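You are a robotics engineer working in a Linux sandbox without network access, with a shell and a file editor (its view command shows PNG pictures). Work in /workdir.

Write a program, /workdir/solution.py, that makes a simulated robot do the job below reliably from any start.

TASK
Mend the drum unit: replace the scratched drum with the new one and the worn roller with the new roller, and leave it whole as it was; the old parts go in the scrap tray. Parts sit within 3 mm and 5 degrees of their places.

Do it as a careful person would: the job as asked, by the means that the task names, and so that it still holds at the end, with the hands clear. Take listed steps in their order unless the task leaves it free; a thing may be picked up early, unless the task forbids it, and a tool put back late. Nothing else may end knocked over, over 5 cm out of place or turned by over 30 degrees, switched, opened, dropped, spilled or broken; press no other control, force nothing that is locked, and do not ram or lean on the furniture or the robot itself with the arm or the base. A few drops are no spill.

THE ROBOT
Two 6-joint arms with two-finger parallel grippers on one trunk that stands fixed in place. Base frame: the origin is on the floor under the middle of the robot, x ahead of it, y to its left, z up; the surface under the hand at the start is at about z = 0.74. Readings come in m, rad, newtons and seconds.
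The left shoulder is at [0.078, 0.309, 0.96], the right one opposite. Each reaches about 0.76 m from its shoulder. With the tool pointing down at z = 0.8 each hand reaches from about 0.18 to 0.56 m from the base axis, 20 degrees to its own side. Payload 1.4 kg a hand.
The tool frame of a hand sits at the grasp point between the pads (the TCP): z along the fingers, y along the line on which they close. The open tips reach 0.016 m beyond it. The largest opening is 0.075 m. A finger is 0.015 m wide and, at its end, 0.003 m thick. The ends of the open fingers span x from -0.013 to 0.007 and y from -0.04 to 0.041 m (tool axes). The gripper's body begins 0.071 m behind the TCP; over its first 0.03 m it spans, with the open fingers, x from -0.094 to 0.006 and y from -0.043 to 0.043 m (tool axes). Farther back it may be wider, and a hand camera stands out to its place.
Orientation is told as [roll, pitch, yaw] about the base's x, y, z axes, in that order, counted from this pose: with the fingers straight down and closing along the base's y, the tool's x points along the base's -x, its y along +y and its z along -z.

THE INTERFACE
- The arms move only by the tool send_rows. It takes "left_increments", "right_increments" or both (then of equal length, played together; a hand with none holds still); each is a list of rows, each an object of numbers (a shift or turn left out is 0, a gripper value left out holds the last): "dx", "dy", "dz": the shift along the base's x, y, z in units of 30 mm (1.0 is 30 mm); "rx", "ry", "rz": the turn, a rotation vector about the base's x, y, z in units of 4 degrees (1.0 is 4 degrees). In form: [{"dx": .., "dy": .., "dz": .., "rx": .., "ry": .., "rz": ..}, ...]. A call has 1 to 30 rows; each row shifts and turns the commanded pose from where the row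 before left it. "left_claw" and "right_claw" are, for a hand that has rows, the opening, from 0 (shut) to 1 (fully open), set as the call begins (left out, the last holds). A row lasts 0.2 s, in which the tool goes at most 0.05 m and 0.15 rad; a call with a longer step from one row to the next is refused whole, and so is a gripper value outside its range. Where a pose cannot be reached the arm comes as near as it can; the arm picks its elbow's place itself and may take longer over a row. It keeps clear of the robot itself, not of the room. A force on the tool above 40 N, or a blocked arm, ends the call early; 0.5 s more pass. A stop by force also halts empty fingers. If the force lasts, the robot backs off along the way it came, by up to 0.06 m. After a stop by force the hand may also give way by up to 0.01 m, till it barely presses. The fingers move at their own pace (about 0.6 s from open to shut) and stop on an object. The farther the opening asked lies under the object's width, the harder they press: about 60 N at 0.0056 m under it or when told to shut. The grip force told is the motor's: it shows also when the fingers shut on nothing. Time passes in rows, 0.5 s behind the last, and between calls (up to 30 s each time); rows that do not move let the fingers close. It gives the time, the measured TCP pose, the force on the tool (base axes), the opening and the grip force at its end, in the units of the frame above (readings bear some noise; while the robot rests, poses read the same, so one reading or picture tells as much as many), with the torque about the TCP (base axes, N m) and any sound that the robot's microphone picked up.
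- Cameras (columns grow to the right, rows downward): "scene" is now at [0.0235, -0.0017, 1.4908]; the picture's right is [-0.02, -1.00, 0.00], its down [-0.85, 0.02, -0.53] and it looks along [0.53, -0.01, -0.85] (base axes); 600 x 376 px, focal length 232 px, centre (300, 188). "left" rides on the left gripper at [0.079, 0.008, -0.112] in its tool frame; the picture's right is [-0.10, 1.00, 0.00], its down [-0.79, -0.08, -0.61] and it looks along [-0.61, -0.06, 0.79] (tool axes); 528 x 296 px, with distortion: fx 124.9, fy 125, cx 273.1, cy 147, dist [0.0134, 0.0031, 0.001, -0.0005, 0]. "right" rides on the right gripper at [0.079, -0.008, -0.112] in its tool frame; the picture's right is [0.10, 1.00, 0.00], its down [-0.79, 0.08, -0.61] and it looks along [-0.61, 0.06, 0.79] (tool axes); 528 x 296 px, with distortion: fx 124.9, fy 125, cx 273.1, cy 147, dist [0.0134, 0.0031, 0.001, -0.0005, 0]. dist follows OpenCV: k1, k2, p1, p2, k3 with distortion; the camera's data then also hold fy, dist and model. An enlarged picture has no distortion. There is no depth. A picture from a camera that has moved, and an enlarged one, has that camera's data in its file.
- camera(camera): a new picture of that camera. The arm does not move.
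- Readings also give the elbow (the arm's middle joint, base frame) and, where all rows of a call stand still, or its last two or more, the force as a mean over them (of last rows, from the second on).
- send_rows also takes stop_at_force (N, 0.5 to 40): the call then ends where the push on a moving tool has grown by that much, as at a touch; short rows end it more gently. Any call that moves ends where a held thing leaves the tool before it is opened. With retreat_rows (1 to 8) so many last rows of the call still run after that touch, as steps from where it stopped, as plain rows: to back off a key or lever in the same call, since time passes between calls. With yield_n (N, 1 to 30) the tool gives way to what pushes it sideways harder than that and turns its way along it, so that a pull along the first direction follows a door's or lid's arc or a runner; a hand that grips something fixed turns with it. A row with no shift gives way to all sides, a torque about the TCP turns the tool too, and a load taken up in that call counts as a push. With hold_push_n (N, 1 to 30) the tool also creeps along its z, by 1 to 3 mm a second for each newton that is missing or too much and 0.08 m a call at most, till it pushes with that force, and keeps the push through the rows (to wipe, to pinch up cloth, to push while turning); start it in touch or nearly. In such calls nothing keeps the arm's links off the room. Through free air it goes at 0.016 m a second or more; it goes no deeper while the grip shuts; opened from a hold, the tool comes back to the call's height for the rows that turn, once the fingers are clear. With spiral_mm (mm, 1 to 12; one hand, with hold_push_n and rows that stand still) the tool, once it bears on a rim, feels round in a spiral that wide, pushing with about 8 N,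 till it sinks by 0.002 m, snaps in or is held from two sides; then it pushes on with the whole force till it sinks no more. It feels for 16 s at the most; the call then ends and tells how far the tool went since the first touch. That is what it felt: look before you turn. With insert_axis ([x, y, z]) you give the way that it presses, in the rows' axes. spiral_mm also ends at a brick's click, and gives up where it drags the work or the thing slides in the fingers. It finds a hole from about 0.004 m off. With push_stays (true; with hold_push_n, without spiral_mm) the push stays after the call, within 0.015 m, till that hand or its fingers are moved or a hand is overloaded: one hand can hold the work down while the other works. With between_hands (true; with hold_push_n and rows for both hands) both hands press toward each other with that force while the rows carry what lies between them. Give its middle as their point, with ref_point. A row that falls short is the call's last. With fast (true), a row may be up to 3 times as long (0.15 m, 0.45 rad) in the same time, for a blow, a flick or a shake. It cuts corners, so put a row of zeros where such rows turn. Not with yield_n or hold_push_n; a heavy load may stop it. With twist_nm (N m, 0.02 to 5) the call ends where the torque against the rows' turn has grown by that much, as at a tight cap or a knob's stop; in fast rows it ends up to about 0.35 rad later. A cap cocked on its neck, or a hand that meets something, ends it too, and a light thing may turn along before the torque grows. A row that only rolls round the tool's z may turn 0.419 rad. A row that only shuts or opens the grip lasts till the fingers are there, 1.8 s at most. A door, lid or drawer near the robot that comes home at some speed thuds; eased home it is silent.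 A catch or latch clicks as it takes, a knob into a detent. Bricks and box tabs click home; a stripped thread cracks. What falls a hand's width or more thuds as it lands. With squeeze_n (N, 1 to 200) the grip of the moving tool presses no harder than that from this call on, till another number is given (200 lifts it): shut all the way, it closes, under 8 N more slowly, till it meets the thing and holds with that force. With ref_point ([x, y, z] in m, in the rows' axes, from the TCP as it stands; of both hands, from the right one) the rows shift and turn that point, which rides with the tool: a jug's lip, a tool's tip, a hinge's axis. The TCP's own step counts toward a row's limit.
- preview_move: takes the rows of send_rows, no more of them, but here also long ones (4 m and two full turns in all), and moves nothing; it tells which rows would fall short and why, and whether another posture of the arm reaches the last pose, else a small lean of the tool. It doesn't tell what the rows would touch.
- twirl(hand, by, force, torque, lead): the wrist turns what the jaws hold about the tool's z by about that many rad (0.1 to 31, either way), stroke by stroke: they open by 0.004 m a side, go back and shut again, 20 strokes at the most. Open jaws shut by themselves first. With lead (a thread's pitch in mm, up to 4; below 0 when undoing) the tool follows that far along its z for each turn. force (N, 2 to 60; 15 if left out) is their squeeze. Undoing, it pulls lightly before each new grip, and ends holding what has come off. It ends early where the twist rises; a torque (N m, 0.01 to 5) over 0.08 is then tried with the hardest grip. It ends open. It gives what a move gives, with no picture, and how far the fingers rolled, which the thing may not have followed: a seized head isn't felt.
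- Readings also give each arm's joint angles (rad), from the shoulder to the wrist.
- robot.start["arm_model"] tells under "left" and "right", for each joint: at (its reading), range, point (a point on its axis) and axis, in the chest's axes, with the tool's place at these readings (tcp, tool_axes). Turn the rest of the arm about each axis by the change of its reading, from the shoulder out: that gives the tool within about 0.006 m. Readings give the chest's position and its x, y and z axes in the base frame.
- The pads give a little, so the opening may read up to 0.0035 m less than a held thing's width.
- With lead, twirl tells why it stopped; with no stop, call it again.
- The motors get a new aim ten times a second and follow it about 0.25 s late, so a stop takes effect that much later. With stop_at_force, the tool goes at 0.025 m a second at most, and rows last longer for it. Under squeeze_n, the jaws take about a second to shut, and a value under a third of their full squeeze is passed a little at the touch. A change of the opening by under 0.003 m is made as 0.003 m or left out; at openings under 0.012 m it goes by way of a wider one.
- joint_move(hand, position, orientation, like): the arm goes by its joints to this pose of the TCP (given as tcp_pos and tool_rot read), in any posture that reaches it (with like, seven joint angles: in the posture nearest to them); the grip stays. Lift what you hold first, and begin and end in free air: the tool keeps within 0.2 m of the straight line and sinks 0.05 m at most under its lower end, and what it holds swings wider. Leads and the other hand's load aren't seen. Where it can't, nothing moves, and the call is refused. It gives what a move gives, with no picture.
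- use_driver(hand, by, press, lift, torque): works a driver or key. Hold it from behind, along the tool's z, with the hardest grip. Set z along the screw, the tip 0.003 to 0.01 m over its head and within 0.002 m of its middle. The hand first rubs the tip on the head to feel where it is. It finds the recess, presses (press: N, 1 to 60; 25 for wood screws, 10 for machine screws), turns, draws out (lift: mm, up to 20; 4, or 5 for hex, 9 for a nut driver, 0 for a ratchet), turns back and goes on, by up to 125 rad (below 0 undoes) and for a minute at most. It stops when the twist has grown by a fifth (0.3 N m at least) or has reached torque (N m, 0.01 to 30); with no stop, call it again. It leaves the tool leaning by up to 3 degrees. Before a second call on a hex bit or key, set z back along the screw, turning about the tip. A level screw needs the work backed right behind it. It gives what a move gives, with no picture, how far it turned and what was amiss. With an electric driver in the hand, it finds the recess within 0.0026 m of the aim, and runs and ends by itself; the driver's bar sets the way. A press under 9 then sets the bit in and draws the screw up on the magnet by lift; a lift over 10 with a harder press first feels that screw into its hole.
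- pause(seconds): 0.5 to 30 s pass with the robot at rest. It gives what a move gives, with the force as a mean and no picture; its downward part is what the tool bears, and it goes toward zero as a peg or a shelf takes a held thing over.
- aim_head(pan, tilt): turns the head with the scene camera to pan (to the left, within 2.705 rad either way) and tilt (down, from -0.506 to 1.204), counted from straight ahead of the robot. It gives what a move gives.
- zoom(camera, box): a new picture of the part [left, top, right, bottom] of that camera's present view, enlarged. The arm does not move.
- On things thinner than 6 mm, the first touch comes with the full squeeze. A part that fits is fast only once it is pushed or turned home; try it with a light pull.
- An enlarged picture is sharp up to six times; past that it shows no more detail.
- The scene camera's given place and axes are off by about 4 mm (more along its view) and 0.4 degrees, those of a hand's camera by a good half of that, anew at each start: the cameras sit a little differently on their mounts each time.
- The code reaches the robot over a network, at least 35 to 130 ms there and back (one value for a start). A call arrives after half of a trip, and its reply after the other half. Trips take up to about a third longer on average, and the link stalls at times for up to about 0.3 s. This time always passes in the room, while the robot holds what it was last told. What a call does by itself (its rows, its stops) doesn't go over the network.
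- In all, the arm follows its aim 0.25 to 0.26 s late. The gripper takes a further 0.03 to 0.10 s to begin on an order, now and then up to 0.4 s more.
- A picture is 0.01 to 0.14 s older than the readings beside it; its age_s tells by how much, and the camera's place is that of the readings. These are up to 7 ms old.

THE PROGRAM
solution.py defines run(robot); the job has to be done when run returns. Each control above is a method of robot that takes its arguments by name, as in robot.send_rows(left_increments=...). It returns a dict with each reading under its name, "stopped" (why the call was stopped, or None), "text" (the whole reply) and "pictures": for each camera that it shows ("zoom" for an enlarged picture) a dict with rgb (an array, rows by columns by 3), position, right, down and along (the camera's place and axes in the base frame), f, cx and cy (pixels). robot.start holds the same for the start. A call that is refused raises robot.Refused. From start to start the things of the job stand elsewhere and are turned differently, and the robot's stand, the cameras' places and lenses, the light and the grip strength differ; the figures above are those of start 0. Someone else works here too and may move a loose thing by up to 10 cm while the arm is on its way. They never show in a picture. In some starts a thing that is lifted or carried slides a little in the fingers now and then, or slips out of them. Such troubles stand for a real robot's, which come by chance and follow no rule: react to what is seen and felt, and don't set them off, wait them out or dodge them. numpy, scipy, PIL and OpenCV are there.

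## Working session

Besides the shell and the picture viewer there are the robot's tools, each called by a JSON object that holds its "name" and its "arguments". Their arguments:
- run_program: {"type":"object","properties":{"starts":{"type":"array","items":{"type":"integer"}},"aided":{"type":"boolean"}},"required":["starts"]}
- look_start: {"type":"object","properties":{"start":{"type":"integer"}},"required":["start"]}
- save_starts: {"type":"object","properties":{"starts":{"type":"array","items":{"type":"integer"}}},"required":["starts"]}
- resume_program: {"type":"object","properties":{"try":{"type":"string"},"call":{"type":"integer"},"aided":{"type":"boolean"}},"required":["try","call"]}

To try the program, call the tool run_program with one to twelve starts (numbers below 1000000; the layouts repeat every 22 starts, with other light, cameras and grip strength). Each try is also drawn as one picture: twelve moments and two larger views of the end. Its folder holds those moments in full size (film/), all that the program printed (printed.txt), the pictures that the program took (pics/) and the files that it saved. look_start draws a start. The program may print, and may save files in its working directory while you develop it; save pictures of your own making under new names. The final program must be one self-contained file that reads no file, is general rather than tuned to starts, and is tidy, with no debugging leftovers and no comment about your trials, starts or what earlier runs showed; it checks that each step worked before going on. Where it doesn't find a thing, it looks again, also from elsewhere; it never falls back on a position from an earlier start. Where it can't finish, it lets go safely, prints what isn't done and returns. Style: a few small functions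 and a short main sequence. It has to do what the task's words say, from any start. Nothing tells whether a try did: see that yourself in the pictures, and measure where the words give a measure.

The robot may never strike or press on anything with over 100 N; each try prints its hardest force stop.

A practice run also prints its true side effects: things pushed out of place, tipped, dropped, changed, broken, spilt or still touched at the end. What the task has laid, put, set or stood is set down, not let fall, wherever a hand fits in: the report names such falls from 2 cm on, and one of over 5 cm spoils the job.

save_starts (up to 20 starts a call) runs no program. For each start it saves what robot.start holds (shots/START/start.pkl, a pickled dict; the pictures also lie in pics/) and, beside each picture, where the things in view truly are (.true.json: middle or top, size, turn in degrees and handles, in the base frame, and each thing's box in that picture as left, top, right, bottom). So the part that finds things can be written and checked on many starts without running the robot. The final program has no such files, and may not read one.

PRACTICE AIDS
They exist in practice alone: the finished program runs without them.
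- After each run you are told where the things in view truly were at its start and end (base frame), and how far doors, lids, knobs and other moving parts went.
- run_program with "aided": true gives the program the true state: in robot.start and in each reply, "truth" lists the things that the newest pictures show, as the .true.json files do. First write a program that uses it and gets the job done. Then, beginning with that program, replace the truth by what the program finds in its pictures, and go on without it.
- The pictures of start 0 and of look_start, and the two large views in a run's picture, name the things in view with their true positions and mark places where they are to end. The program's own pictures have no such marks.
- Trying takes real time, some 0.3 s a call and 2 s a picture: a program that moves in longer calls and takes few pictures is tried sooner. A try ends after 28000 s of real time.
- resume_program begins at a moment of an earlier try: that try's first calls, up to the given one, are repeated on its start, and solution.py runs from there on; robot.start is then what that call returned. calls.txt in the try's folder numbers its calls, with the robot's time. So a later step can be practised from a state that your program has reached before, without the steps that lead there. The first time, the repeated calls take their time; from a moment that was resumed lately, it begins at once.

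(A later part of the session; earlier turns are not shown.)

```bash
cd /workdir && ls && wc -l src/*.py && cat src/a_geom.py src/b_parts.py
```

```text
__pycache__
ba.py
ba1.pkl
ba2.pkl
ba2.py
bak
build.py
chains.py
chg.py
chg2.py
cl.py
cl2.py
cl3.py
cl4.py
cl_0.pkl
cl_1.pkl
dev.py
e.py
e1.py
ed.py
exp_c.py
exp_d.py
exp_k.py
exp_p.py
exp_r.py
exp_s.py
exp_t.py
exp_u.py
exp_v.py
gch2.py
gchain.py
gdiag.py
give.py
ha.txt
hb.txt
held.py
heldeval.py
heldset.pkl
heldset.py
hmove.py
lg.sh
lib.py
lib0.py
lib1.py
lib2.py
mk.py
model.py
off.py
old
pics
prev.py
prev2.py
prev3.py
prev4.py
prev5.py
rec.py
refit.py
regress.py
runs
shots
sighttest.py
snap2.py
snap3.py
snapstat.py
solution.py
src
start0
t.png
t1.py
t2.py
t3.py
t4.py
t5.py
t6.py
t7.py
t8.py
t9.py
tile.py
tr.py
trans.py
tv.py
v
vis.py
vw.py
  139 src/a_geom.py
  120 src/b_parts.py
  281 src/c_vision.py
  240 src/d_arm.py
  252 src/e_bench.py
  217 src/f_plan.py
  298 src/g_job.py
   34 src/z_main.py
 1581 total
"""Mend the drum unit: the new roller and drum go in, the old ones into the scrap tray.

Lengths are in mm and poses are 4 x 4 matrices. In the frame of the housing x runs along
the rods, y towards the hopper and z up.
"""
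import contextlib
import functools
import itertools
import re
from collections import Counter, namedtuple

import cv2
import numpy as np
from numpy.linalg import inv, norm
from scipy.spatial import ConvexHull
from scipy.spatial.transform import Rotation

TABLE = 740.0
DOWN = np.diag([-1.0, 1.0, -1.0, 1.0])
AREA_MIDDLE, AREA_EXTENT = (490, 50), (330, 500)


class Trouble(Exception):
    """A step did not go as planned."""


class Missing(Trouble):
    """A thing, or a way to move it, was not found."""


# ---------------------------------------------------------------- poses and shapes

def pose(position=(0, 0, 0), axes=np.eye(3)):
    matrix = np.eye(4)
    matrix[:3, :3], matrix[:3, 3] = axes, position
    return matrix


def shift(x=0, y=0, z=0):
    return pose((x, y, z))


def twist(step):
    """The pose of a shift and a rotation vector."""
    return pose(step[:3], cv2.Rodrigues(np.array(step[3:], float))[0])


def turn(axis, degrees):
    return twist(np.eye(6)[3 + 'xyz'.index(axis)] * np.radians(degrees))


def between(start, end):
    """The shift and rotation vector, in base axes, that lead from one pose to another."""
    spin = Rotation.from_matrix(end[:3, :3] @ start[:3, :3].T).as_rotvec()
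    return np.r_[end[:3, 3] - start[:3, 3], spin]


def moved(start, step):
    return pose(start[:3, 3] + step[:3], twist(step)[:3, :3] @ start[:3, :3])


def carry(frame, points):
    return np.asarray(points) @ frame[:3, :3].T + frame[:3, 3]


def heading(frame):
    return np.degrees(np.arctan2(frame[1, 0], frame[0, 0]))


def level(frame):
    """The same place and heading, lying flat."""
    return pose(frame[:3, 3]) @ turn('z', heading(frame))


class Solid:
    """A convex piece of one colour."""

    def __init__(self, corners, colour):
        self.corners, self.colour = np.array(corners, float), colour
        hull = ConvexHull(self.corners)
        self.planes = np.unique(hull.equations.round(6), axis=0)
        edges = np.array([(face[k - 1], face[k - 2], i, j)
                          for i, face in enumerate(hull.simplices)
                          for k, j in enumerate(hull.neighbors[i])
                          if j > i and hull.equations[i, :3] @ hull.equations[j, :3] < 0.99999])
        self.ends, self.sides = self.corners[edges[:, :2]], hull.equations[edges[:, 2:]]
        self.low, self.high, self.volume = self.corners.min(0), self.corners.max(0), hull.volume


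def block(xs, ys, zs, colour, rounding=0):
    corners = np.array(list(itertools.product(xs, ys, zs)), float)
    ways = np.array(list(itertools.product((0, 1), repeat=3))[1:])
    insets = rounding * (ways / norm(ways, axis=1)[:, None] - 1)
    corners = corners[:, None] + np.sign(corners - corners.mean(0))[:, None] * insets
    return Solid(np.unique(corners.reshape(-1, 3), axis=0), colour)


def rod(xs, radius, colour):
    angles = np.linspace(0, 2 * np.pi, 32 if radius > 5 else 16, endpoint=False)
    return Solid([(x, radius * np.cos(a), radius * np.sin(a)) for x in xs for a in angles], colour)


def both_ends(near, far):
    return (-far, -near), (near, far)


def skin(solids, spacing):
    """Points spread along the edges of solids, one to a cell."""
    points = np.vstack([np.linspace(start, end, int(norm(end - start) / spacing) + 2)
                        for solid in solids for start, end in solid.ends])
    return points[np.unique(np.round(points / 2), axis=0, return_index=True)[1]]


class Body:
    """Solids at a pose, which is given relative to the body that they ride on, if any."""

    def __init__(self, solids, local, parent=None):
        self.solids, self.local, self.parent = solids, local, parent

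    @property
    def pose(self):
        return self.local if self.parent is None else self.parent.pose @ self.local

    @property
    def corners(self):
        return carry(self.pose, np.vstack([solid.corners for solid in self.solids]))

    def rides(self, other):
        return self is other or (self.parent is not None and self.parent.rides(other))

    def attach(self, parent):
        self.local, self.parent = self.pose if parent is None else inv(parent.pose) @ self.pose, parent

    def distance(self, points):
        """How near any of the points comes to the boxes round the solids."""
        points = carry(inv(self.pose), points)
        return min(norm(np.maximum(np.maximum(solid.low - points, points - solid.high), 0), axis=1).min()
                   for solid in self.solids)


# ---------------------------------------------------------------- the things

HOUSING = [
    block((-139, 139), (-38.5, 39), (0, 8.2), 'black', 1.5),
    block((-125, 125), (9.2, 39), (5, 34.5), 'black', 3),
    block((-30, 30), (18.2, 34.3), (34.4, 34.6), 'white'),
    block((-105, 105), (7.7, 10.2), (27.7, 30.8), 'amber'),
    *[block(xs, (-33, -5), (7, 60), 'black') for xs in both_ends(135, 139)],
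    *[block(xs, ys, (7, 60), 'black') for xs in both_ends(119.5, 135) for ys in ((-33, -23.5), (-14.5, -5))],
    *[block(xs, (16.3, 29.5), (34, 45), 'black') for xs in both_ends(66.5, 93.5)]]
GUARD = [
    block((-108, 108), (-47.3, 15.4), (-9, -6.7), 'orange'),
    block((-108, 108), (-47.3, -45), (-33.7, -8), 'orange'),
    block((-108, 108), (7.8, 15.4), (-23.4, -8), 'orange'),
    block((-29, 29), (-7, 7), (-9, 7), 'orange', 2),
    block((-45, 45), (-40.3, -20.2), (-6.8, -6.6), 'white'),
    *[block(xs, (9, 14), (-33.7, -23), 'orange') for xs in both_ends(70.5, 89.5)]]
CLIP = [
    block((-7.1, 7.1), (-12.1, 12.1), (-7.4, 7.4), 'ivory', 2),
    block((-5.5, 5.5), (-3.8, 3.8), (-17.6, -7), 'bone')]
HUBS = [*[rod(xs, 12.1, 'ivory') for xs in both_ends(110, 118)],
        *[rod(xs, 3.75, 'steel') for xs in both_ends(118, 133.5)]]
PINS = [rod(xs, 2.5, 'steel') for xs in both_ends(112, 133.5)]
TRAY = [
    block((-147, 147), (-52, 52), (0, 4), 'red'),
    *[block(xs, (-50, 50), (2, 32), 'red') for xs in both_ends(147, 149.5)],
    *[block((-145, 145), ys, (4, 32), 'red') for ys in both_ends(52, 55)],
    block((-149.7, -149.5), (-36, 36), (5, 26), 'white')]
ACROSS = turn('z', 90)
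STAND = Body([block((-300, 170), (-450, 450), (0, 865), 'robot')], np.eye(4))


class Thing(Body):
    """A thing of the job.

    rests are the poses in which it can lie on a plane, the proper one first. known tells whether
    its pose is known, and askew whether it was last seen lying on other things.
    """

    def __init__(self, name, solids, turns=()):
        super().__init__(solids, shift(*AREA_MIDDLE, TABLE))
        self.name, self.skin, self.rests = name, skin(solids, 10), []
        self.round = self.known = self.askew = False
        for axes in (np.eye(4), *turns):
            low, high = carry(axes, self.skin).min(0), carry(axes, self.skin).max(0)
            self.rests.append(shift(*-(low + high)[:2] / 2, -low[2]) @ axes)
        self.centre = np.average([solid.corners.mean(0) for solid in solids], 0, [solid.volume for solid in solids])

    def height(self, frame=None):
        """How far the lowest point is over the table."""
        return carry(self.pose if frame is None else frame, self.skin)[:, 2].min() - TABLE

    def tipped(self, rest, tilt):
        """A rest tilted about the edge that stays on the plane."""
        pivot = self.skin[carry(tilt @ rest, self.skin)[:, 2].argmin()]
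        return pose(carry(rest, pivot) * (1, 1, 0) - carry(tilt @ rest, pivot)) @ tilt @ rest

    def tilts(self, rest):
        """Motions that tilt it so that, let go, it sinks back into a rest and stays; each with a cost."""
        found, angles = [], np.arange(0, 91, 5)
        for axis in 'xy':
            slopes = []
            for way in (-1, 1):
                frames = [self.tipped(rest, turn(axis, way * angle)) for angle in angles]
                rises = np.array([carry(frame, self.centre)[2] for frame in frames]) - carry(rest, self.centre)[2]
                slopes.append((frames, rises[:np.argmax(np.diff(rises, append=0) < 0) + 1]))
            limit = min(22, *(4 * rises[-1] for _, rises in slopes))
            found += [(0.4 + angles[k] / 40, inv(rest) @ frames[k])
                      for frames, rises in slopes for k in range(2, len(rises) - 2, 2) if rises[k] < limit]
        return found

    def doubt(self, doubt):
        """A doubt about the pose, but for the turn of a rod about its axis."""
        return np.multiply(doubt, (1, 1, 1, not self.round, 1, 1))

    def gap_to(self, others):
        return min((other.distance(carry(self.pose, self.skin)) for other in others), default=np.inf)


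Site = namedtuple('Site', 'frame width depth cost', defaults=(0,))


class Part(Thing):
    """A part of the unit.

    seat is its place in the housing and entry how far it travels into that place. At each of its sites
    it can be gripped across the site's y, with the fingertips depth beyond the site. Rods lie loose in
    their seats; the other parts snap in, and fast tells whether they have.
    """

    def __init__(self, name, solids, seat, entry, sites, turns=()):
        super().__init__(name, solids, turns)
        self.seat, self.entry, self.sites = seat, entry, sites
        self.round, self.fast = not turns, False

    def lose(self):
        """Forget the pose but for the place on the table under it."""
        self.local, self.parent = shift(z=-self.height()) @ self.pose, None
        self.known = self.fast = False


def guard_part():
    sites = [Site(np.eye(4), 14.2, 4.5, 0.4), Site(ACROSS, 60, 4.5), Site(shift(z=3) @ ACROSS, 60, 4.5, 1),
             *(Site(shift(x, 11.5, z) @ ACROSS, 19, 3, cost) for x in (-80, 80) for z, cost in ((-28, 2), (-31, 2.5)))]
    return Part('guard', GUARD, shift(0, 11.5, 69), 10, sites, [turn('x', angle) for angle in (90, 161.6, -121.5, -90)])


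def clip_part(end):
    return Part('clip', CLIP, shift(128 * end, -19, 67.1), 10.5, [Site(np.eye(4), 24.2, 2), Site(ACROSS, 14.2, 2, 0.4)],
                [turn('y', 90), *(turn('x', angle) for angle in (51, 90, 180))])


def drum_part(name, colour):
    """Rods are gripped off the middle, so that the hand's camera sees their nearer end."""
    return Part(name, [rod((-110, 110), 12, colour), *HUBS], shift(0, -19, 44), 28, [Site(shift(-38), 24, 9)])


def roller_part(name, colour):
    return Part(name, [rod((-112, 112), 6, colour), *PINS], shift(0, -19, 26), 36.5, [Site(shift(-38), 12, 5)])
```

```bash
cd /workdir && cat src/c_vision.py src/d_arm.py
```

```text
# ---------------------------------------------------------------- fitting shapes to pictures

COLOURS = {'ground': (112, 114, 104), 'black': (38, 36, 38), 'rubber': (25, 24, 25), 'grey': (115, 112, 100),
           'white': (205, 198, 182), 'ivory': (190, 182, 165), 'bone': (190, 182, 165),
           'steel': (140, 128, 120), 'amber': (110, 85, 35), 'orange': (205, 105, 35),
           'teal': (25, 125, 100), 'moss': (50, 90, 75), 'red': (115, 35, 32)}
HUES = {'orange': (1, -0.3, -0.7), 'red': (1, -0.6, -0.6), 'teal': (-1, 0.65, 0.35), 'moss': (-1, 0.2, 0)}
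PALE = {'ground', 'grey', 'ivory', 'bone', 'steel'}
EDGE_BIAS, EDGE_STEP, REACHES, VOTE_REACH = 2.0, 2.5, (8, 6, 4, 3, 2, 1.5, 1), 28


class View:
    """An undistorted picture and the body of the camera that took it."""

    def __init__(self, picture, camera):
        self.rgb, self.focal, self.camera = picture['rgb'], picture['f'], camera
        self.centre = np.array([picture['cx'], picture['cy']]) - 0.5
        self.size = np.array(self.rgb.shape[1::-1])
        self.image = cv2.GaussianBlur(self.rgb.astype(np.float32), (0, 0), 0.8)
        self.edges = functools.cache(self.edges)

    def pixels(self, points):
        """Where points, given in the camera's frame, show."""
        return points[..., :2] / np.maximum(points[..., 2:], 0.1) * self.focal + self.centre

    def rays(self, pixels):
        return np.c_[(pixels - self.centre) / self.focal, np.ones(len(pixels))]

    def sample(self, pixels, image=None):
        pixels = pixels.astype(np.float32)
        return cv2.remap(self.image if image is None else image, pixels[..., 0], pixels[..., 1], cv2.INTER_LINEAR,
                         borderMode=cv2.BORDER_REPLICATE)

    def edges(self, way, red, green, blue, either, reach):
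        """A map, at half size, of whether there is an edge within reach that faces a way and falls off along a colour."""
        shade = cv2.pyrDown(self.image @ np.float32((red, green, blue)))
        right, down = cv2.Sobel(shade, -1, 1, 0) / 8, cv2.Sobel(shade, -1, 0, 1) / 8
        slope, across = -np.cos(way) * right - np.sin(way) * down, np.sin(way) * right - np.cos(way) * down
        step = max(EDGE_STEP, 6 * np.median(abs(slope)))
        strength = np.tanh((((abs(slope) if either else slope) - 1.5 * abs(across)).clip(0) / step) ** 3)
        return cv2.GaussianBlur(cv2.dilate(strength, np.ones((int(reach) | 1,) * 2)), (0, 0), reach / 3)

    def cover(self, bodies):
        """A mask of the pixels on or next to the bodies."""
        mask = np.zeros(self.size[::-1], np.uint8)
        for solid, frame in self.pieces(bodies):
            corners = np.clip(self.pixels(carry(frame, solid.corners)), -5000, 5000)
            cv2.fillConvexPoly(mask, cv2.convexHull(corners.round().astype(np.int32)), 1)
        return cv2.dilate(mask, np.ones((7, 7))) > 0

    def pieces(self, bodies):
        """The solids of the bodies, each with its pose in the camera's frame."""
        frames = [inv(self.camera.pose) @ body.pose for body in bodies]
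        return [(solid, frame) for body, frame in zip(bodies, frames) for solid in body.solids]


def first_met(pieces, rays):
    """For each ray of a camera, the number of the nearest piece on it, or -1. The robot counts a little larger."""
    nearest, which = np.full(len(rays), np.inf), np.full(len(rays), -1)
    for number, (solid, frame) in enumerate(pieces):
        normals = solid.planes[:, :3] @ frame[:3, :3].T
        slopes = rays @ normals.T + 1e-12
        depths = (normals @ frame[:3, 3] - solid.planes[:, 3] + 2 * (solid.colour == 'robot')) / slopes
        entry = np.where(slopes < 0, depths, 0).max(1)
        met = (entry > 0) & (entry < np.where(slopes > 0, depths, np.inf).min(1)) & (entry < nearest)
        nearest[met], which[met] = entry[met], number
    return which


def silhouette(view, solid, frame):
    """Points along a solid's outline in the camera's frame, and their outward normals in the picture."""
    facing = solid.sides @ inv(frame)[:, 3]
    starts, ends = carry(frame, solid.ends[facing[:, 0] * facing[:, 1] < 0]).transpose(1, 0, 2)
    lengths = norm(ends - starts, axis=1) * view.focal / np.maximum(np.minimum(starts, ends)[:, 2], 50)
    counts = np.clip(lengths / 4 + 0.5, 1, 120).astype(int)
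    edge = np.repeat(np.arange(len(counts)), counts)
    along = (np.arange(len(edge)) - (np.cumsum(counts) - counts)[edge] + 0.5) / counts[edge]
    points = starts[edge] + (ends - starts)[edge] * along[:, None]
    normals = np.cross(starts, ends)[edge]
    normals = -np.sign(normals @ carry(frame, solid.corners.mean(0)))[:, None] * normals[:, :2]
    pixels = view.pixels(points)
    inside = (points[:, 2] > 20) & (pixels > 4).all(1) & (pixels < view.size - 5).all(1)
    return points[inside], (normals / norm(normals, axis=1)[:, None])[inside]


def contrast(inner, outer):
    """The direction in colour along which one side of an edge stands out, and whether it may also go the other way."""
    step = np.subtract(COLOURS[inner], COLOURS[outer])
    for name, hue in HUES.items():
        if name in (inner, outer) and (name in ('orange', 'red') or 'black' not in (inner, outer)):
            step = np.multiply(hue, 1 if name == inner else -1)
            break
    either = {inner, outer} <= PALE or {inner, outer} == {'black', 'rubber'}
    return np.r_[np.ones(3) / 3 ** 0.5 if either else step / norm(step), either]


def outline(view, subjects, others):
    """The edges of the subjects that a view should show: their points, normals, contrasts and owners."""
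    found = [silhouette(view, *piece) for piece in view.pieces(subjects)]
    piece = np.repeat(np.arange(len(found)), [len(points) for points, _ in found])
    points, normals = (np.vstack(part) for part in zip(*found))
    pieces = view.pieces([*subjects, *others])
    colours = np.array([solid.colour for solid, _ in pieces] + ['ground'])
    owners = np.array([number for number, body in enumerate(subjects) for _ in body.solids])
    pixels = np.vstack([view.pixels(points) + side * normals for side in (-2, 2)])
    inner, outer = first_met(pieces, view.rays(pixels)).reshape(2, -1)
    shown = (inner == piece) & (colours[outer] != 'robot') & (colours[outer] != colours[piece])
    pairs = list(zip(colours[piece[shown]], colours[outer[shown]]))
    table = {pair: contrast(*pair) for pair in set(pairs)}
    return points[shown], normals[shown], np.array([table[pair] for pair in pairs]), owners[piece[shown]]


def find_edges(view, pixels, normals, contrasts, reach):
    """How far along each normal the picture's edge lies, and how strong it is."""
    offsets = np.arange(-reach - 1, reach + 1.01, 0.5)
    line = pixels[:, None] + offsets[None, :, None] * normals[:, None]
    across = (normals[:, ::-1] * [1, -1])[:, None]
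    profile = sum(view.sample(line + side * across) for side in (-1.5, 0, 1.5)) / 3
    slope = np.einsum('nsc,nc->ns', profile[:, :-2] - profile[:, 2:], contrasts[:, :3])
    slope = np.where(contrasts[:, 3:], abs(slope), slope)
    peaks = (slope[:, 1:-1] >= slope[:, :-2]) & (slope[:, 1:-1] > slope[:, 2:])
    scores = peaks * slope[:, 1:-1] * np.exp(-0.5 * (offsets[2:-2] / (0.8 * reach)) ** 2)
    best = scores.argmax(1)
    before, peak, after = (slope[np.arange(len(best)), best + k] for k in range(3))
    offset = offsets[best + 2] + 0.25 * (before - after) / np.minimum(before - 2 * peak + after, -1e-6)
    seen = scores.max(1) > 0
    return offset * seen, peak * seen


def pixel_slopes(view, points, normals, body):
    """How far edge points move along their normals as they follow a body's shifts and turns in its level axes."""
    frame = inv(view.camera.pose) @ level(body.pose)
    gradient = np.c_[normals, -(normals * points[:, :2]).sum(1) / points[:, 2]] * view.focal / points[:, 2:]
    gradient = gradient @ frame[:3, :3]
    return np.c_[gradient, np.cross(carry(inv(frame), points), gradient)]


def vote(view, subjects, others):
    """The level motion of the subjects that lays their outlines on the most edges; ends count as much as sides."""
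    points, normals, contrasts, _ = outline(view, subjects, others)
    if len(points) < 8:
        return np.eye(4)
    frame = level(subjects[0].pose)
    slopes = pixel_slopes(view, points, normals, subjects[0])[:, :2] ** 2
    shares = np.cumsum((slopes / (1 + slopes.sum(0))).sum(1))
    picks, weights = np.unique(np.searchsorted(shares, np.linspace(0, shares[-1], 150)), return_counts=True)
    points, normals, contrasts = points[picks], normals[picks], contrasts[picks]
    ways = np.round(np.arctan2(normals[:, 1], normals[:, 0]) / np.pi * 8) % 16 * np.pi / 8
    kinds, kind = np.unique(np.c_[ways, contrasts], axis=0, return_inverse=True)
    reach = round(7 * view.focal / np.median(points[:, 2]) + 0.5) / 5
    maps = np.array([view.edges(*kind, reach) for kind in kinds])
    shifts = np.array(list(itertools.product(*[np.linspace(-VOTE_REACH, VOTE_REACH, 21)] * 2, [0])))
    seen, results = inv(view.camera.pose) @ frame, []
    for angle in np.linspace(-12, 12, 25 if np.ptp(subjects[0].corners, axis=0).max() > 100 else 7):
        turned = carry(seen @ turn('z', angle) @ inv(seen), points)
        pixels = np.clip(view.pixels(turned + (shifts @ seen[:3, :3].T)[:, None]) / 2, 0, view.size / 2 - 1).astype(int)
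        scores = maps[kind, pixels[..., 1], pixels[..., 0]] @ weights
        scores *= 1 - 0.03 * ((shifts / VOTE_REACH) ** 2).sum(1) - 0.03 * (angle / 12) ** 2
        results.append((scores.max(), pose(shifts[scores.argmax()]) @ turn('z', angle)))
    return frame @ max(results, key=lambda result: result[0])[1] @ inv(frame)


def fit(views, subjects, others, doubts, reaches=REACHES):
    """Move the bodies in doubt till the subjects' outlines lie on the edges in the views.

    doubts gives for each such body how far it may be off along (mm) and about (degrees) its level axes.
    Each round looks for edges within the next of the reaches (mm), and allows for blur making a subject
    look thicker or thinner. The other bodies only hide things. Gives each subject's match: the share of
    its outline that was found at its ends or along its sides, whichever is less.
    """
    spread = (np.array(list(doubts.values())) * np.r_[1, 1, 1, np.radians([1, 1, 1])]).ravel() + 1e-6
    change = np.zeros(len(spread))
    for reach in reaches:
        matrix, vector, tally = np.diag(spread ** -2), -change / spread ** 2, np.zeros((len(subjects), 2, 2))
        for view in views:
            points, normals, contrasts, owners = outline(view, subjects, others)
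            scale = view.focal / np.median(points[:, 2]) if len(points) else np.inf
            if reach * scale > 45:
                continue
            window = max(round(reach * scale), 3)
            offset, strength = find_edges(view, view.pixels(points), normals, contrasts, window)
            weight = (strength > 3) / (1 + (offset / (0.3 * window)) ** 2) ** 2 / (0.5 * window) ** 2
            slopes = np.hstack([pixel_slopes(view, points, normals, body) * np.array(
                [subject.rides(body) - view.camera.rides(body) for subject in subjects])[owners, None]
                for body in doubts])
            matrix += slopes.T @ (slopes * weight[:, None])
            vector += slopes.T @ (offset * weight)
            for number, subject in enumerate(subjects):
                own = owners == number
                pull, total = slopes.T @ (own * weight), own @ weight + EDGE_BIAS ** -2
                bias = offset @ (own * weight) / total
                matrix -= np.outer(pull, pull) / total
                vector -= pull * bias
                found = own & (strength > 3) & (np.minimum(abs(offset), abs(offset - bias)) < max(1.5, 0.7 * scale))
                ways = pixel_slopes(view, points, normals, subject)[:, :2] ** 2
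                tally[number] += np.array([found, own]) @ (ways / ways.sum(1)[:, None])
        step = np.linalg.solve(matrix, vector)
        change += step
        for body, part in zip(doubts, step.reshape(-1, 6)):
            axes = inv(body.pose) @ level(body.pose)
            body.local = body.local @ axes @ twist(part) @ inv(axes)
    return dict(zip(subjects, (tally[:, 0] / (tally[:, 1] + 3)).min(1)))


def evidence(view, subjects, others):
    """By how much the outline of the subjects that lies on edges of a view outweighs the rest of it."""
    points, normals, contrasts, _ = outline(view, subjects, others)
    if not len(points):
        return 0
    scale = view.focal / np.median(points[:, 2])
    offset, strength = find_edges(view, view.pixels(points), normals, contrasts, max(round(1.2 * scale), 3))
    return (np.tanh((strength / 4) ** 2) * np.exp(-0.5 * (offset / max(1.5, 0.6 * scale)) ** 2) - 0.4).sum()


# ---------------------------------------------------------------- searching pictures

CELL = 2
GRID = np.stack(np.meshgrid(*(np.arange(-size, size, CELL) + middle for middle, size in zip(AREA_MIDDLE, AREA_EXTENT)),
                            indexing='ij'), -1).astype(float)


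def cells(points):
    """The indices of points in a map of the work area."""
    found = np.clip(np.round((points[..., :2] - GRID[0, 0]) / CELL), 0, np.subtract(GRID.shape[:2], 1))
    return tuple(np.moveaxis(found.astype(int), -1, 0))


def top_view(view, image, height):
    """An image in a view's pixels as a map of a level plane over the work area."""
    return view.sample(view.pixels(carry(inv(view.camera.pose) @ shift(z=height), GRID @ np.eye(2, 3))), image)


class Ground:
    """Maps of the table from an overview: how bright it is, where plain, and how far from the nearest thing or edge."""

    def __init__(self, view, right_end):
        self.view, image = view, top_view(view, view.image, TABLE)
        shade, window = np.log(cv2.GaussianBlur(image, (0, 0), 1.2) + 15), np.ones((5, 5))
        rough = (cv2.dilate(shade, window) - cv2.erode(shade, window)).max(-1) > 0.13
        self.brightness = image.mean(-1) / np.percentile(image.mean(-1), 75)
        self.plain = (self.brightness > 0.5) & (np.ptp(shade, axis=-1) < 0.5)
        free = np.pad(~rough & self.plain & (GRID > (215, right_end)).all(-1), 1).astype(np.uint8)
        self.room = CELL * cv2.distanceTransform(free, cv2.DIST_L2, 5)[1:-1, 1:-1]

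    def change(self, view):
        """How much each pixel of a later overview differs."""
        return abs(np.log((view.image + 15) / (self.view.image + 15))).max(-1)


def likeness(image, colour):
    """How strongly each pixel leans towards a colour."""
    total = image.sum(-1) + 30
    if colour in HUES:
        return (image @ np.array(HUES[colour], np.float32)) / total
    return np.log(total) if colour == 'ivory' else -np.log(total)


def bars(scores, length, width, count):
    """The best places (x, y, heading) for a bar that stands out from its surroundings in a map of scores."""
    long, wide, found = round(length / CELL), round(width / CELL), []
    side, band = int(np.hypot(*scores.shape)), max(3, wide // 2)
    for angle in np.arange(0, 180, max(3, 400 / length)):
        warp = cv2.getRotationMatrix2D((scores.shape[1] / 2, scores.shape[0] / 2), -angle, 1)
        warp[:, 2] += (side - np.array(scores.shape[::-1])) / 2
        turned = cv2.warpAffine(scores, warp, (side, side), borderMode=cv2.BORDER_REPLICATE)
        along, across = cv2.blur(turned, (band, long)), cv2.blur(turned, (wide, band))
        flanks = np.maximum(*(np.roll(along, way * ((wide + band) // 2 + 2), 1) for way in (-1, 1)))
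        ends = np.maximum(*(np.roll(across, way * ((long + band) // 2 + 2), 0) for way in (-1, 1)))
        response = cv2.blur(turned, (wide, long)) - 0.75 * flanks - 0.25 * ends
        rows, columns = np.nonzero(response == cv2.dilate(response, np.ones((long | 1, 2 * wide + 1))))
        spots = np.c_[columns, rows, np.ones(len(rows))] @ cv2.invertAffineTransform(warp).T
        found += [(response[row, column], *(GRID[0, 0] + spot[::-1] * CELL), angle)
                  for row, column, spot in zip(rows, columns, spots)
                  if (spot > 0).all() and (spot < scores.shape[::-1]).all()]
    best = []
    for _, x, y, angle in sorted(found, reverse=True):
        if len(best) < count and all(np.hypot(x - other[0], y - other[1]) > max(width, length / 6) for other in best):
            best.append((x, y, angle))
    return best


# ---------------------------------------------------------------- the arms

def finger(side, sections, colour):
    """A finger from its cross-sections (z, back edge, thickness)."""
    return [Solid([(x, side * y, z) for z, back, thick in pair for x in (back, 7.3) for y in (0, thick)], colour)
            for pair in zip(sections, sections[1:])]


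FINGER_SECTIONS = (16, -4, 2.8), (-6, -22, 6.9), (-45, -56, 22), (-71, -82, 28)
FINGERS = {side: finger(side, FINGER_SECTIONS, 'robot') for side in (-1, 1)}
PALM = [block((-94, 7), (-45, 45), (-101, -60), 'robot'), block((-80, -8), (-36, 36), (-205, -100), 'robot'),
        block((74, 104), (-22, 22), (-138, -108), 'robot'), block((-8, 75), (-12, 12), (-130, -116), 'robot')]
FINGER_SKIN, PALM_SKIN = skin(FINGERS[1], 5), skin(PALM, 12)
HAND_SKIN = np.vstack([(0, 0, 16), PALM_SKIN])
UPPER_ARM, FOREARM, WRIST = 264.0, 252.2, 74.0
LINKS = [block((-40, length + 40), (-40, 40), (-40, 40), 'robot') for length in (UPPER_ARM, FOREARM, WRIST)]
LINK_SKINS = [skin([link], 20) for link in LINKS]
TOOL, PINCH = shift(44, 0, 166.3), np.array([0, 0, 12])
JOINT_LIMITS = np.array([(-2.5, 2.5), (-3.1, 0.48), (0.26, 2.8), (-1.29, 1.77), (-1.53, 1.53), (-2.05, 2.05)])
STIFFNESS = np.array([230, 280, 180, 12, 12, 13]) * 1000
STILL = np.zeros(6)
DETOURS = [pose(carry(turn('z', way), (90, 0, 20))) for way in range(0, 360, 45)]


def as_rows(steps):
    return [dict(zip(('dx', 'dy', 'dz', 'rx', 'ry', 'rz'), [*step[:3] / 30, *np.degrees(step[3:]) / 4]))
            for step in steps]


def thinned(path):
    return [path[round(index)] for index in np.linspace(0, len(path) - 1, 20)]


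def is_passable(robot, paths):
    """Whether the robot would let its arms follow these paths together."""
    rows = {f'{arm.name}_increments': as_rows(map(between, path, path[1:])) for arm, path in paths.items()}
    return 'would fall short' not in robot.preview_move(**rows)['text']


def camera_pose(picture):
    axes = Rotation.from_matrix(np.c_[picture['right'], picture['down'], picture['along']])
    return pose(np.array(picture['position']) * 1000, axes.as_matrix())


class Arm:
    """One arm. Its hand is where the motors say, corrected by what its camera has shown."""

    def __init__(self, robot, name, readings):
        self.robot, self.name, self.readings = robot, name, readings
        self.side = 1 if name == 'left' else -1
        self.base = np.array(readings['chest position']) * 1000 + (60, 300 * self.side, 0)
        self.home = shift(250, 420 * self.side, 980) @ DOWN
        self.place_error, self.joint_error = np.zeros(3), np.zeros(6)
        self.aim, self.snapped = self.told, False
        self.other = self.load = self.pinched = self.touch = None
        self.hand = Body(PALM, self.told)
        self.camera = Body([], inv(self.told) @ camera_pose(robot.start['pictures'][name]), self.hand)

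    def read(self, what):
        return self.readings[f'{self.name}_{what}']

    @property
    def told(self):
        axes = Rotation.from_euler('xyz', self.read('tool_rot')).as_matrix()
        return pose(np.array(self.read('tcp_pos')) * 1000, axes) @ DOWN

    @property
    def pose(self):
        return pose(self.place_error) @ self.forward(self.joints(self.told) + self.joint_error)

    @property
    def gap(self):
        return self.read('finger_gap') * 1000

    def learn(self):
        """Correct the readings so that they give the hand's fitted pose."""
        for _ in range(3):
            joints = self.joints(self.told) + self.joint_error
            turns = [between(self.forward(joints), self.forward(joints + 0.01 * row))[3:] for row in np.eye(6)[3:]]
            self.joint_error[3:] += 0.01 * np.linalg.solve(np.transpose(turns), between(self.pose, self.hand.pose)[3:])
            self.place_error += between(self.pose, self.hand.pose)[:3]

    def hold(self, part):
        part.attach(self.hand)
        self.load, self.pinched = part, carry(inv(part.local), PINCH)

    def centre_load(self):
        """A load may turn about the pads, but it is taken to stay between them."""
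        self.load.local = pose(PINCH - carry(self.load.local, self.pinched)) @ self.load.local

    def joints(self, target):
        """The six joint angles that reach a pose."""
        x, y, z = target[:3, 3] - target[:3, :3] @ TOOL[:3, 3] - self.base
        swing = np.arctan2(y, x)
        ahead, aside = np.array([[x, y], [-y, x]]) / np.hypot(x, y) @ target[:2, :3]
        pitch = np.arctan2(-target[2, 2], ahead[2])
        out, down = np.hypot(x, y) - 20 - WRIST * np.cos(pitch), -z - WRIST * np.sin(pitch)
        stretch = (out ** 2 + down ** 2 - UPPER_ARM ** 2 - FOREARM ** 2) / (2 * UPPER_ARM * FOREARM)
        bend = np.arccos(max(min(stretch, 1), -1))
        lift = np.arctan2(down, out) - np.arctan2(FOREARM * np.sin(bend), UPPER_ARM + FOREARM * np.cos(bend))
        return np.array([swing, lift, bend, pitch - lift - bend, np.arcsin(aside[2]), np.arctan2(*aside[:2])])

    def frames(self, joints):
        """The poses of the three links and of the tool."""
        swing, lift, bend, pitch, side, roll = np.degrees(joints)
        upper = pose(self.base) @ turn('z', swing) @ shift(20) @ turn('y', lift)
        fore = upper @ shift(UPPER_ARM) @ turn('y', bend)
        wrist = fore @ shift(FOREARM) @ turn('y', pitch)
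        return upper, fore, wrist, wrist @ shift(WRIST) @ turn('z', side) @ turn('y', 90) @ turn('z', roll) @ TOOL

    def forward(self, joints):
        return self.frames(joints)[-1]

    def motors(self, target):
        """What the motors read with the hand truly at a pose."""
        return self.joints(pose(-self.place_error) @ target) - self.joint_error

    def margin(self, target):
        """How far (rad) the joints stay from their limits at a pose."""
        joints = self.motors(target)
        stretch = 1.6 * (np.cos(JOINT_LIMITS[2, 0]) - np.cos(joints[2]))
        return min((joints - JOINT_LIMITS[:, 0]).min(), (JOINT_LIMITS[:, 1] - joints).min(), stretch)

    def bodies(self, frame=None):
        """The palm, fingers and links, as they are or with the hand at another pose."""
        hand = self.hand if frame is None else Body(PALM, frame)
        return [hand, *(Body(solids, shift(y=side * self.gap / 2), hand) for side, solids in FINGERS.items()),
                *(Body([solid], link) for solid, link in zip(LINKS, self.frames(self.joints(hand.pose))))]

    def skin(self, frame):
        """Points on the palm and links with the hand at a pose."""
        links = zip(self.frames(self.joints(frame)), LINK_SKINS)
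        return np.vstack([carry(frame, PALM_SKIN), *(carry(*link) for link in list(links)[1:])])

    def send(self, steps, gap=None, **options):
        """Play steps of the tool and note what came of them; tells if all were played."""
        if gap is not None:
            options[self.name + '_claw'] = float(np.clip(gap / 75, 0, 1))
        for first in range(0, len(steps), 30):
            batch = steps[first:first + 30]
            reply = self.robot.send_rows(**{self.name + '_increments': as_rows(batch)}, **options)
            self.readings.update(reply)
            sounds = re.findall(r'\b(snap|pop)\b', reply['text'])
            self.snapped = sounds[-1] == 'snap' if sounds else self.snapped
            short = re.search(r'out of reach\D*(\d+)', reply['text'])
            played = batch[:int(short[1]) - 1] if short else batch
            self.aim = self.told if reply['stopped'] else moved(self.aim, sum(played, STILL))
            if short or reply['stopped']:
                break
        self.hand.local = self.pose
        if self.load and self.gap < 5:
            part, self.load = self.load, None
            part.lose()
            raise Trouble(f'the {part.name} slipped out')
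        return not (short or reply['stopped'])

    def way(self, target):
        return between(self.told, self.forward(self.motors(target)))

    def step(self, change, pace=25, after=(), **options):
        """Move straight by a shift and turn, at most pace mm a row."""
        change = np.r_[change, STILL][:6]
        count = int(max(norm(change[:3]) / pace, norm(change[3:]) / 0.12)) + 1
        return self.send([change / count] * count + list(after), **options)

    def go(self, target, **options):
        return self.step(self.way(target), **options)

    def settle(self, target, tolerance=0.7, **options):
        """Move to a pose and nudge the arm, which friction holds back, till it is there."""
        self.go(target, **options)
        for nudge in range(7):
            error = self.way(target)
            if norm(error * (1, 1, 0.5, 80, 80, 80)) < tolerance or self.force() > 8:
                break
            if norm(error[:3]) > (15 if nudge else 30):
                raise Trouble('the arm was held up')
            self.step(0.8 * error, after=[STILL])
        self.aim = self.told

    def route(self, stops, load=HAND_SKIN):
        """A path through stops on which all joints turn evenly, but that the load's points (tool frame) do not dip."""
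        path = [self.told]
        for stop in stops:
            start, end = self.joints(path[-1]), self.motors(stop)
            leg = [self.forward(joints) for joints in np.linspace(start, end, int(abs(end - start).max() / 0.06) + 2)]
            lowest = np.array([carry(frame, load)[:, 2].min() for frame in leg])
            leg = [shift(z=dip) @ frame for dip, frame in zip(np.maximum(min(lowest[[0, -1]]) - lowest, 0), leg)]
            path += [self.forward(np.clip(self.joints(frame), *JOINT_LIMITS.T)) for frame in leg[1:]]
        return path

    def crowding(self, path, load):
        """A cost for how near a path comes to the other arm and its load."""
        bodies = self.other.bodies() + [self.other.load] * bool(self.other.load)
        skins = (np.vstack([self.skin(frame), carry(frame, load)]) for frame in path)
        return sum(max(80 - min(body.distance(points) for body in bodies), 0) ** 3 for points in skins)

    def travel(self, target, load=HAND_SKIN, **options):
        """Move to a pose, by a detour if that keeps better clear of the other arm."""
        paths = [self.route([target], load)]
        if self.crowding(paths[0], load):
            vias = [detour @ end for end in (self.pose, target) for detour in DETOURS]
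            paths += [self.route([via, target], load) for via in vias if self.margin(via) > 0.05]
            paths.sort(key=lambda path: self.crowding(path, load))
            paths = [next((path for path in paths if is_passable(self.robot, {self: thinned(path)})), paths[0])]
        self.send(list(map(between, paths[0], paths[0][1:])), **options)

    def bearing(self, frame, force):
        """Where the soft joints must be aimed for the fingertips, at a pose, to bear straight down with a force."""
        joints = self.joints(frame)
        heights = np.array([carry(self.forward(joints + row), (0, 0, 14))[2] for row in np.eye(7, 6, -1) / 1000])
        return self.forward(joints - force * 1000 * (heights[1:] - heights[0]) / STIFFNESS)

    def press(self, force):
        """Go down till something is met, and bear on it with a force or till it snaps home."""
        for _ in range(8):
            if self.force() > 4:
                break
            self.step([0, 0, -2], after=[STILL] * 2)
        self.touch, load = shift(z=1.5) @ self.aim, self.force()
        while 4 < self.force() < force - 3 and load < 1.4 * force and not self.snapped:
            load += np.clip(0.6 * (force - self.force()), 3, 6)
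            if not self.step(between(self.aim, self.bearing(self.told, load)), pace=4, after=[STILL] * 2):
                break

    def ease(self, rest=0):
        """Take back a press, but for a rest (mm)."""
        if self.touch is not None:
            way = between(self.aim, self.touch)
            self.step(way * max(1 - rest / norm(way[:3]), 0), pace=6)
        self.touch = None

    def grip(self, gap, **options):
        return self.send([STILL], gap, **options)

    def force(self):
        """The upward force on the tool."""
        return self.read('wrist_force')[2]
```

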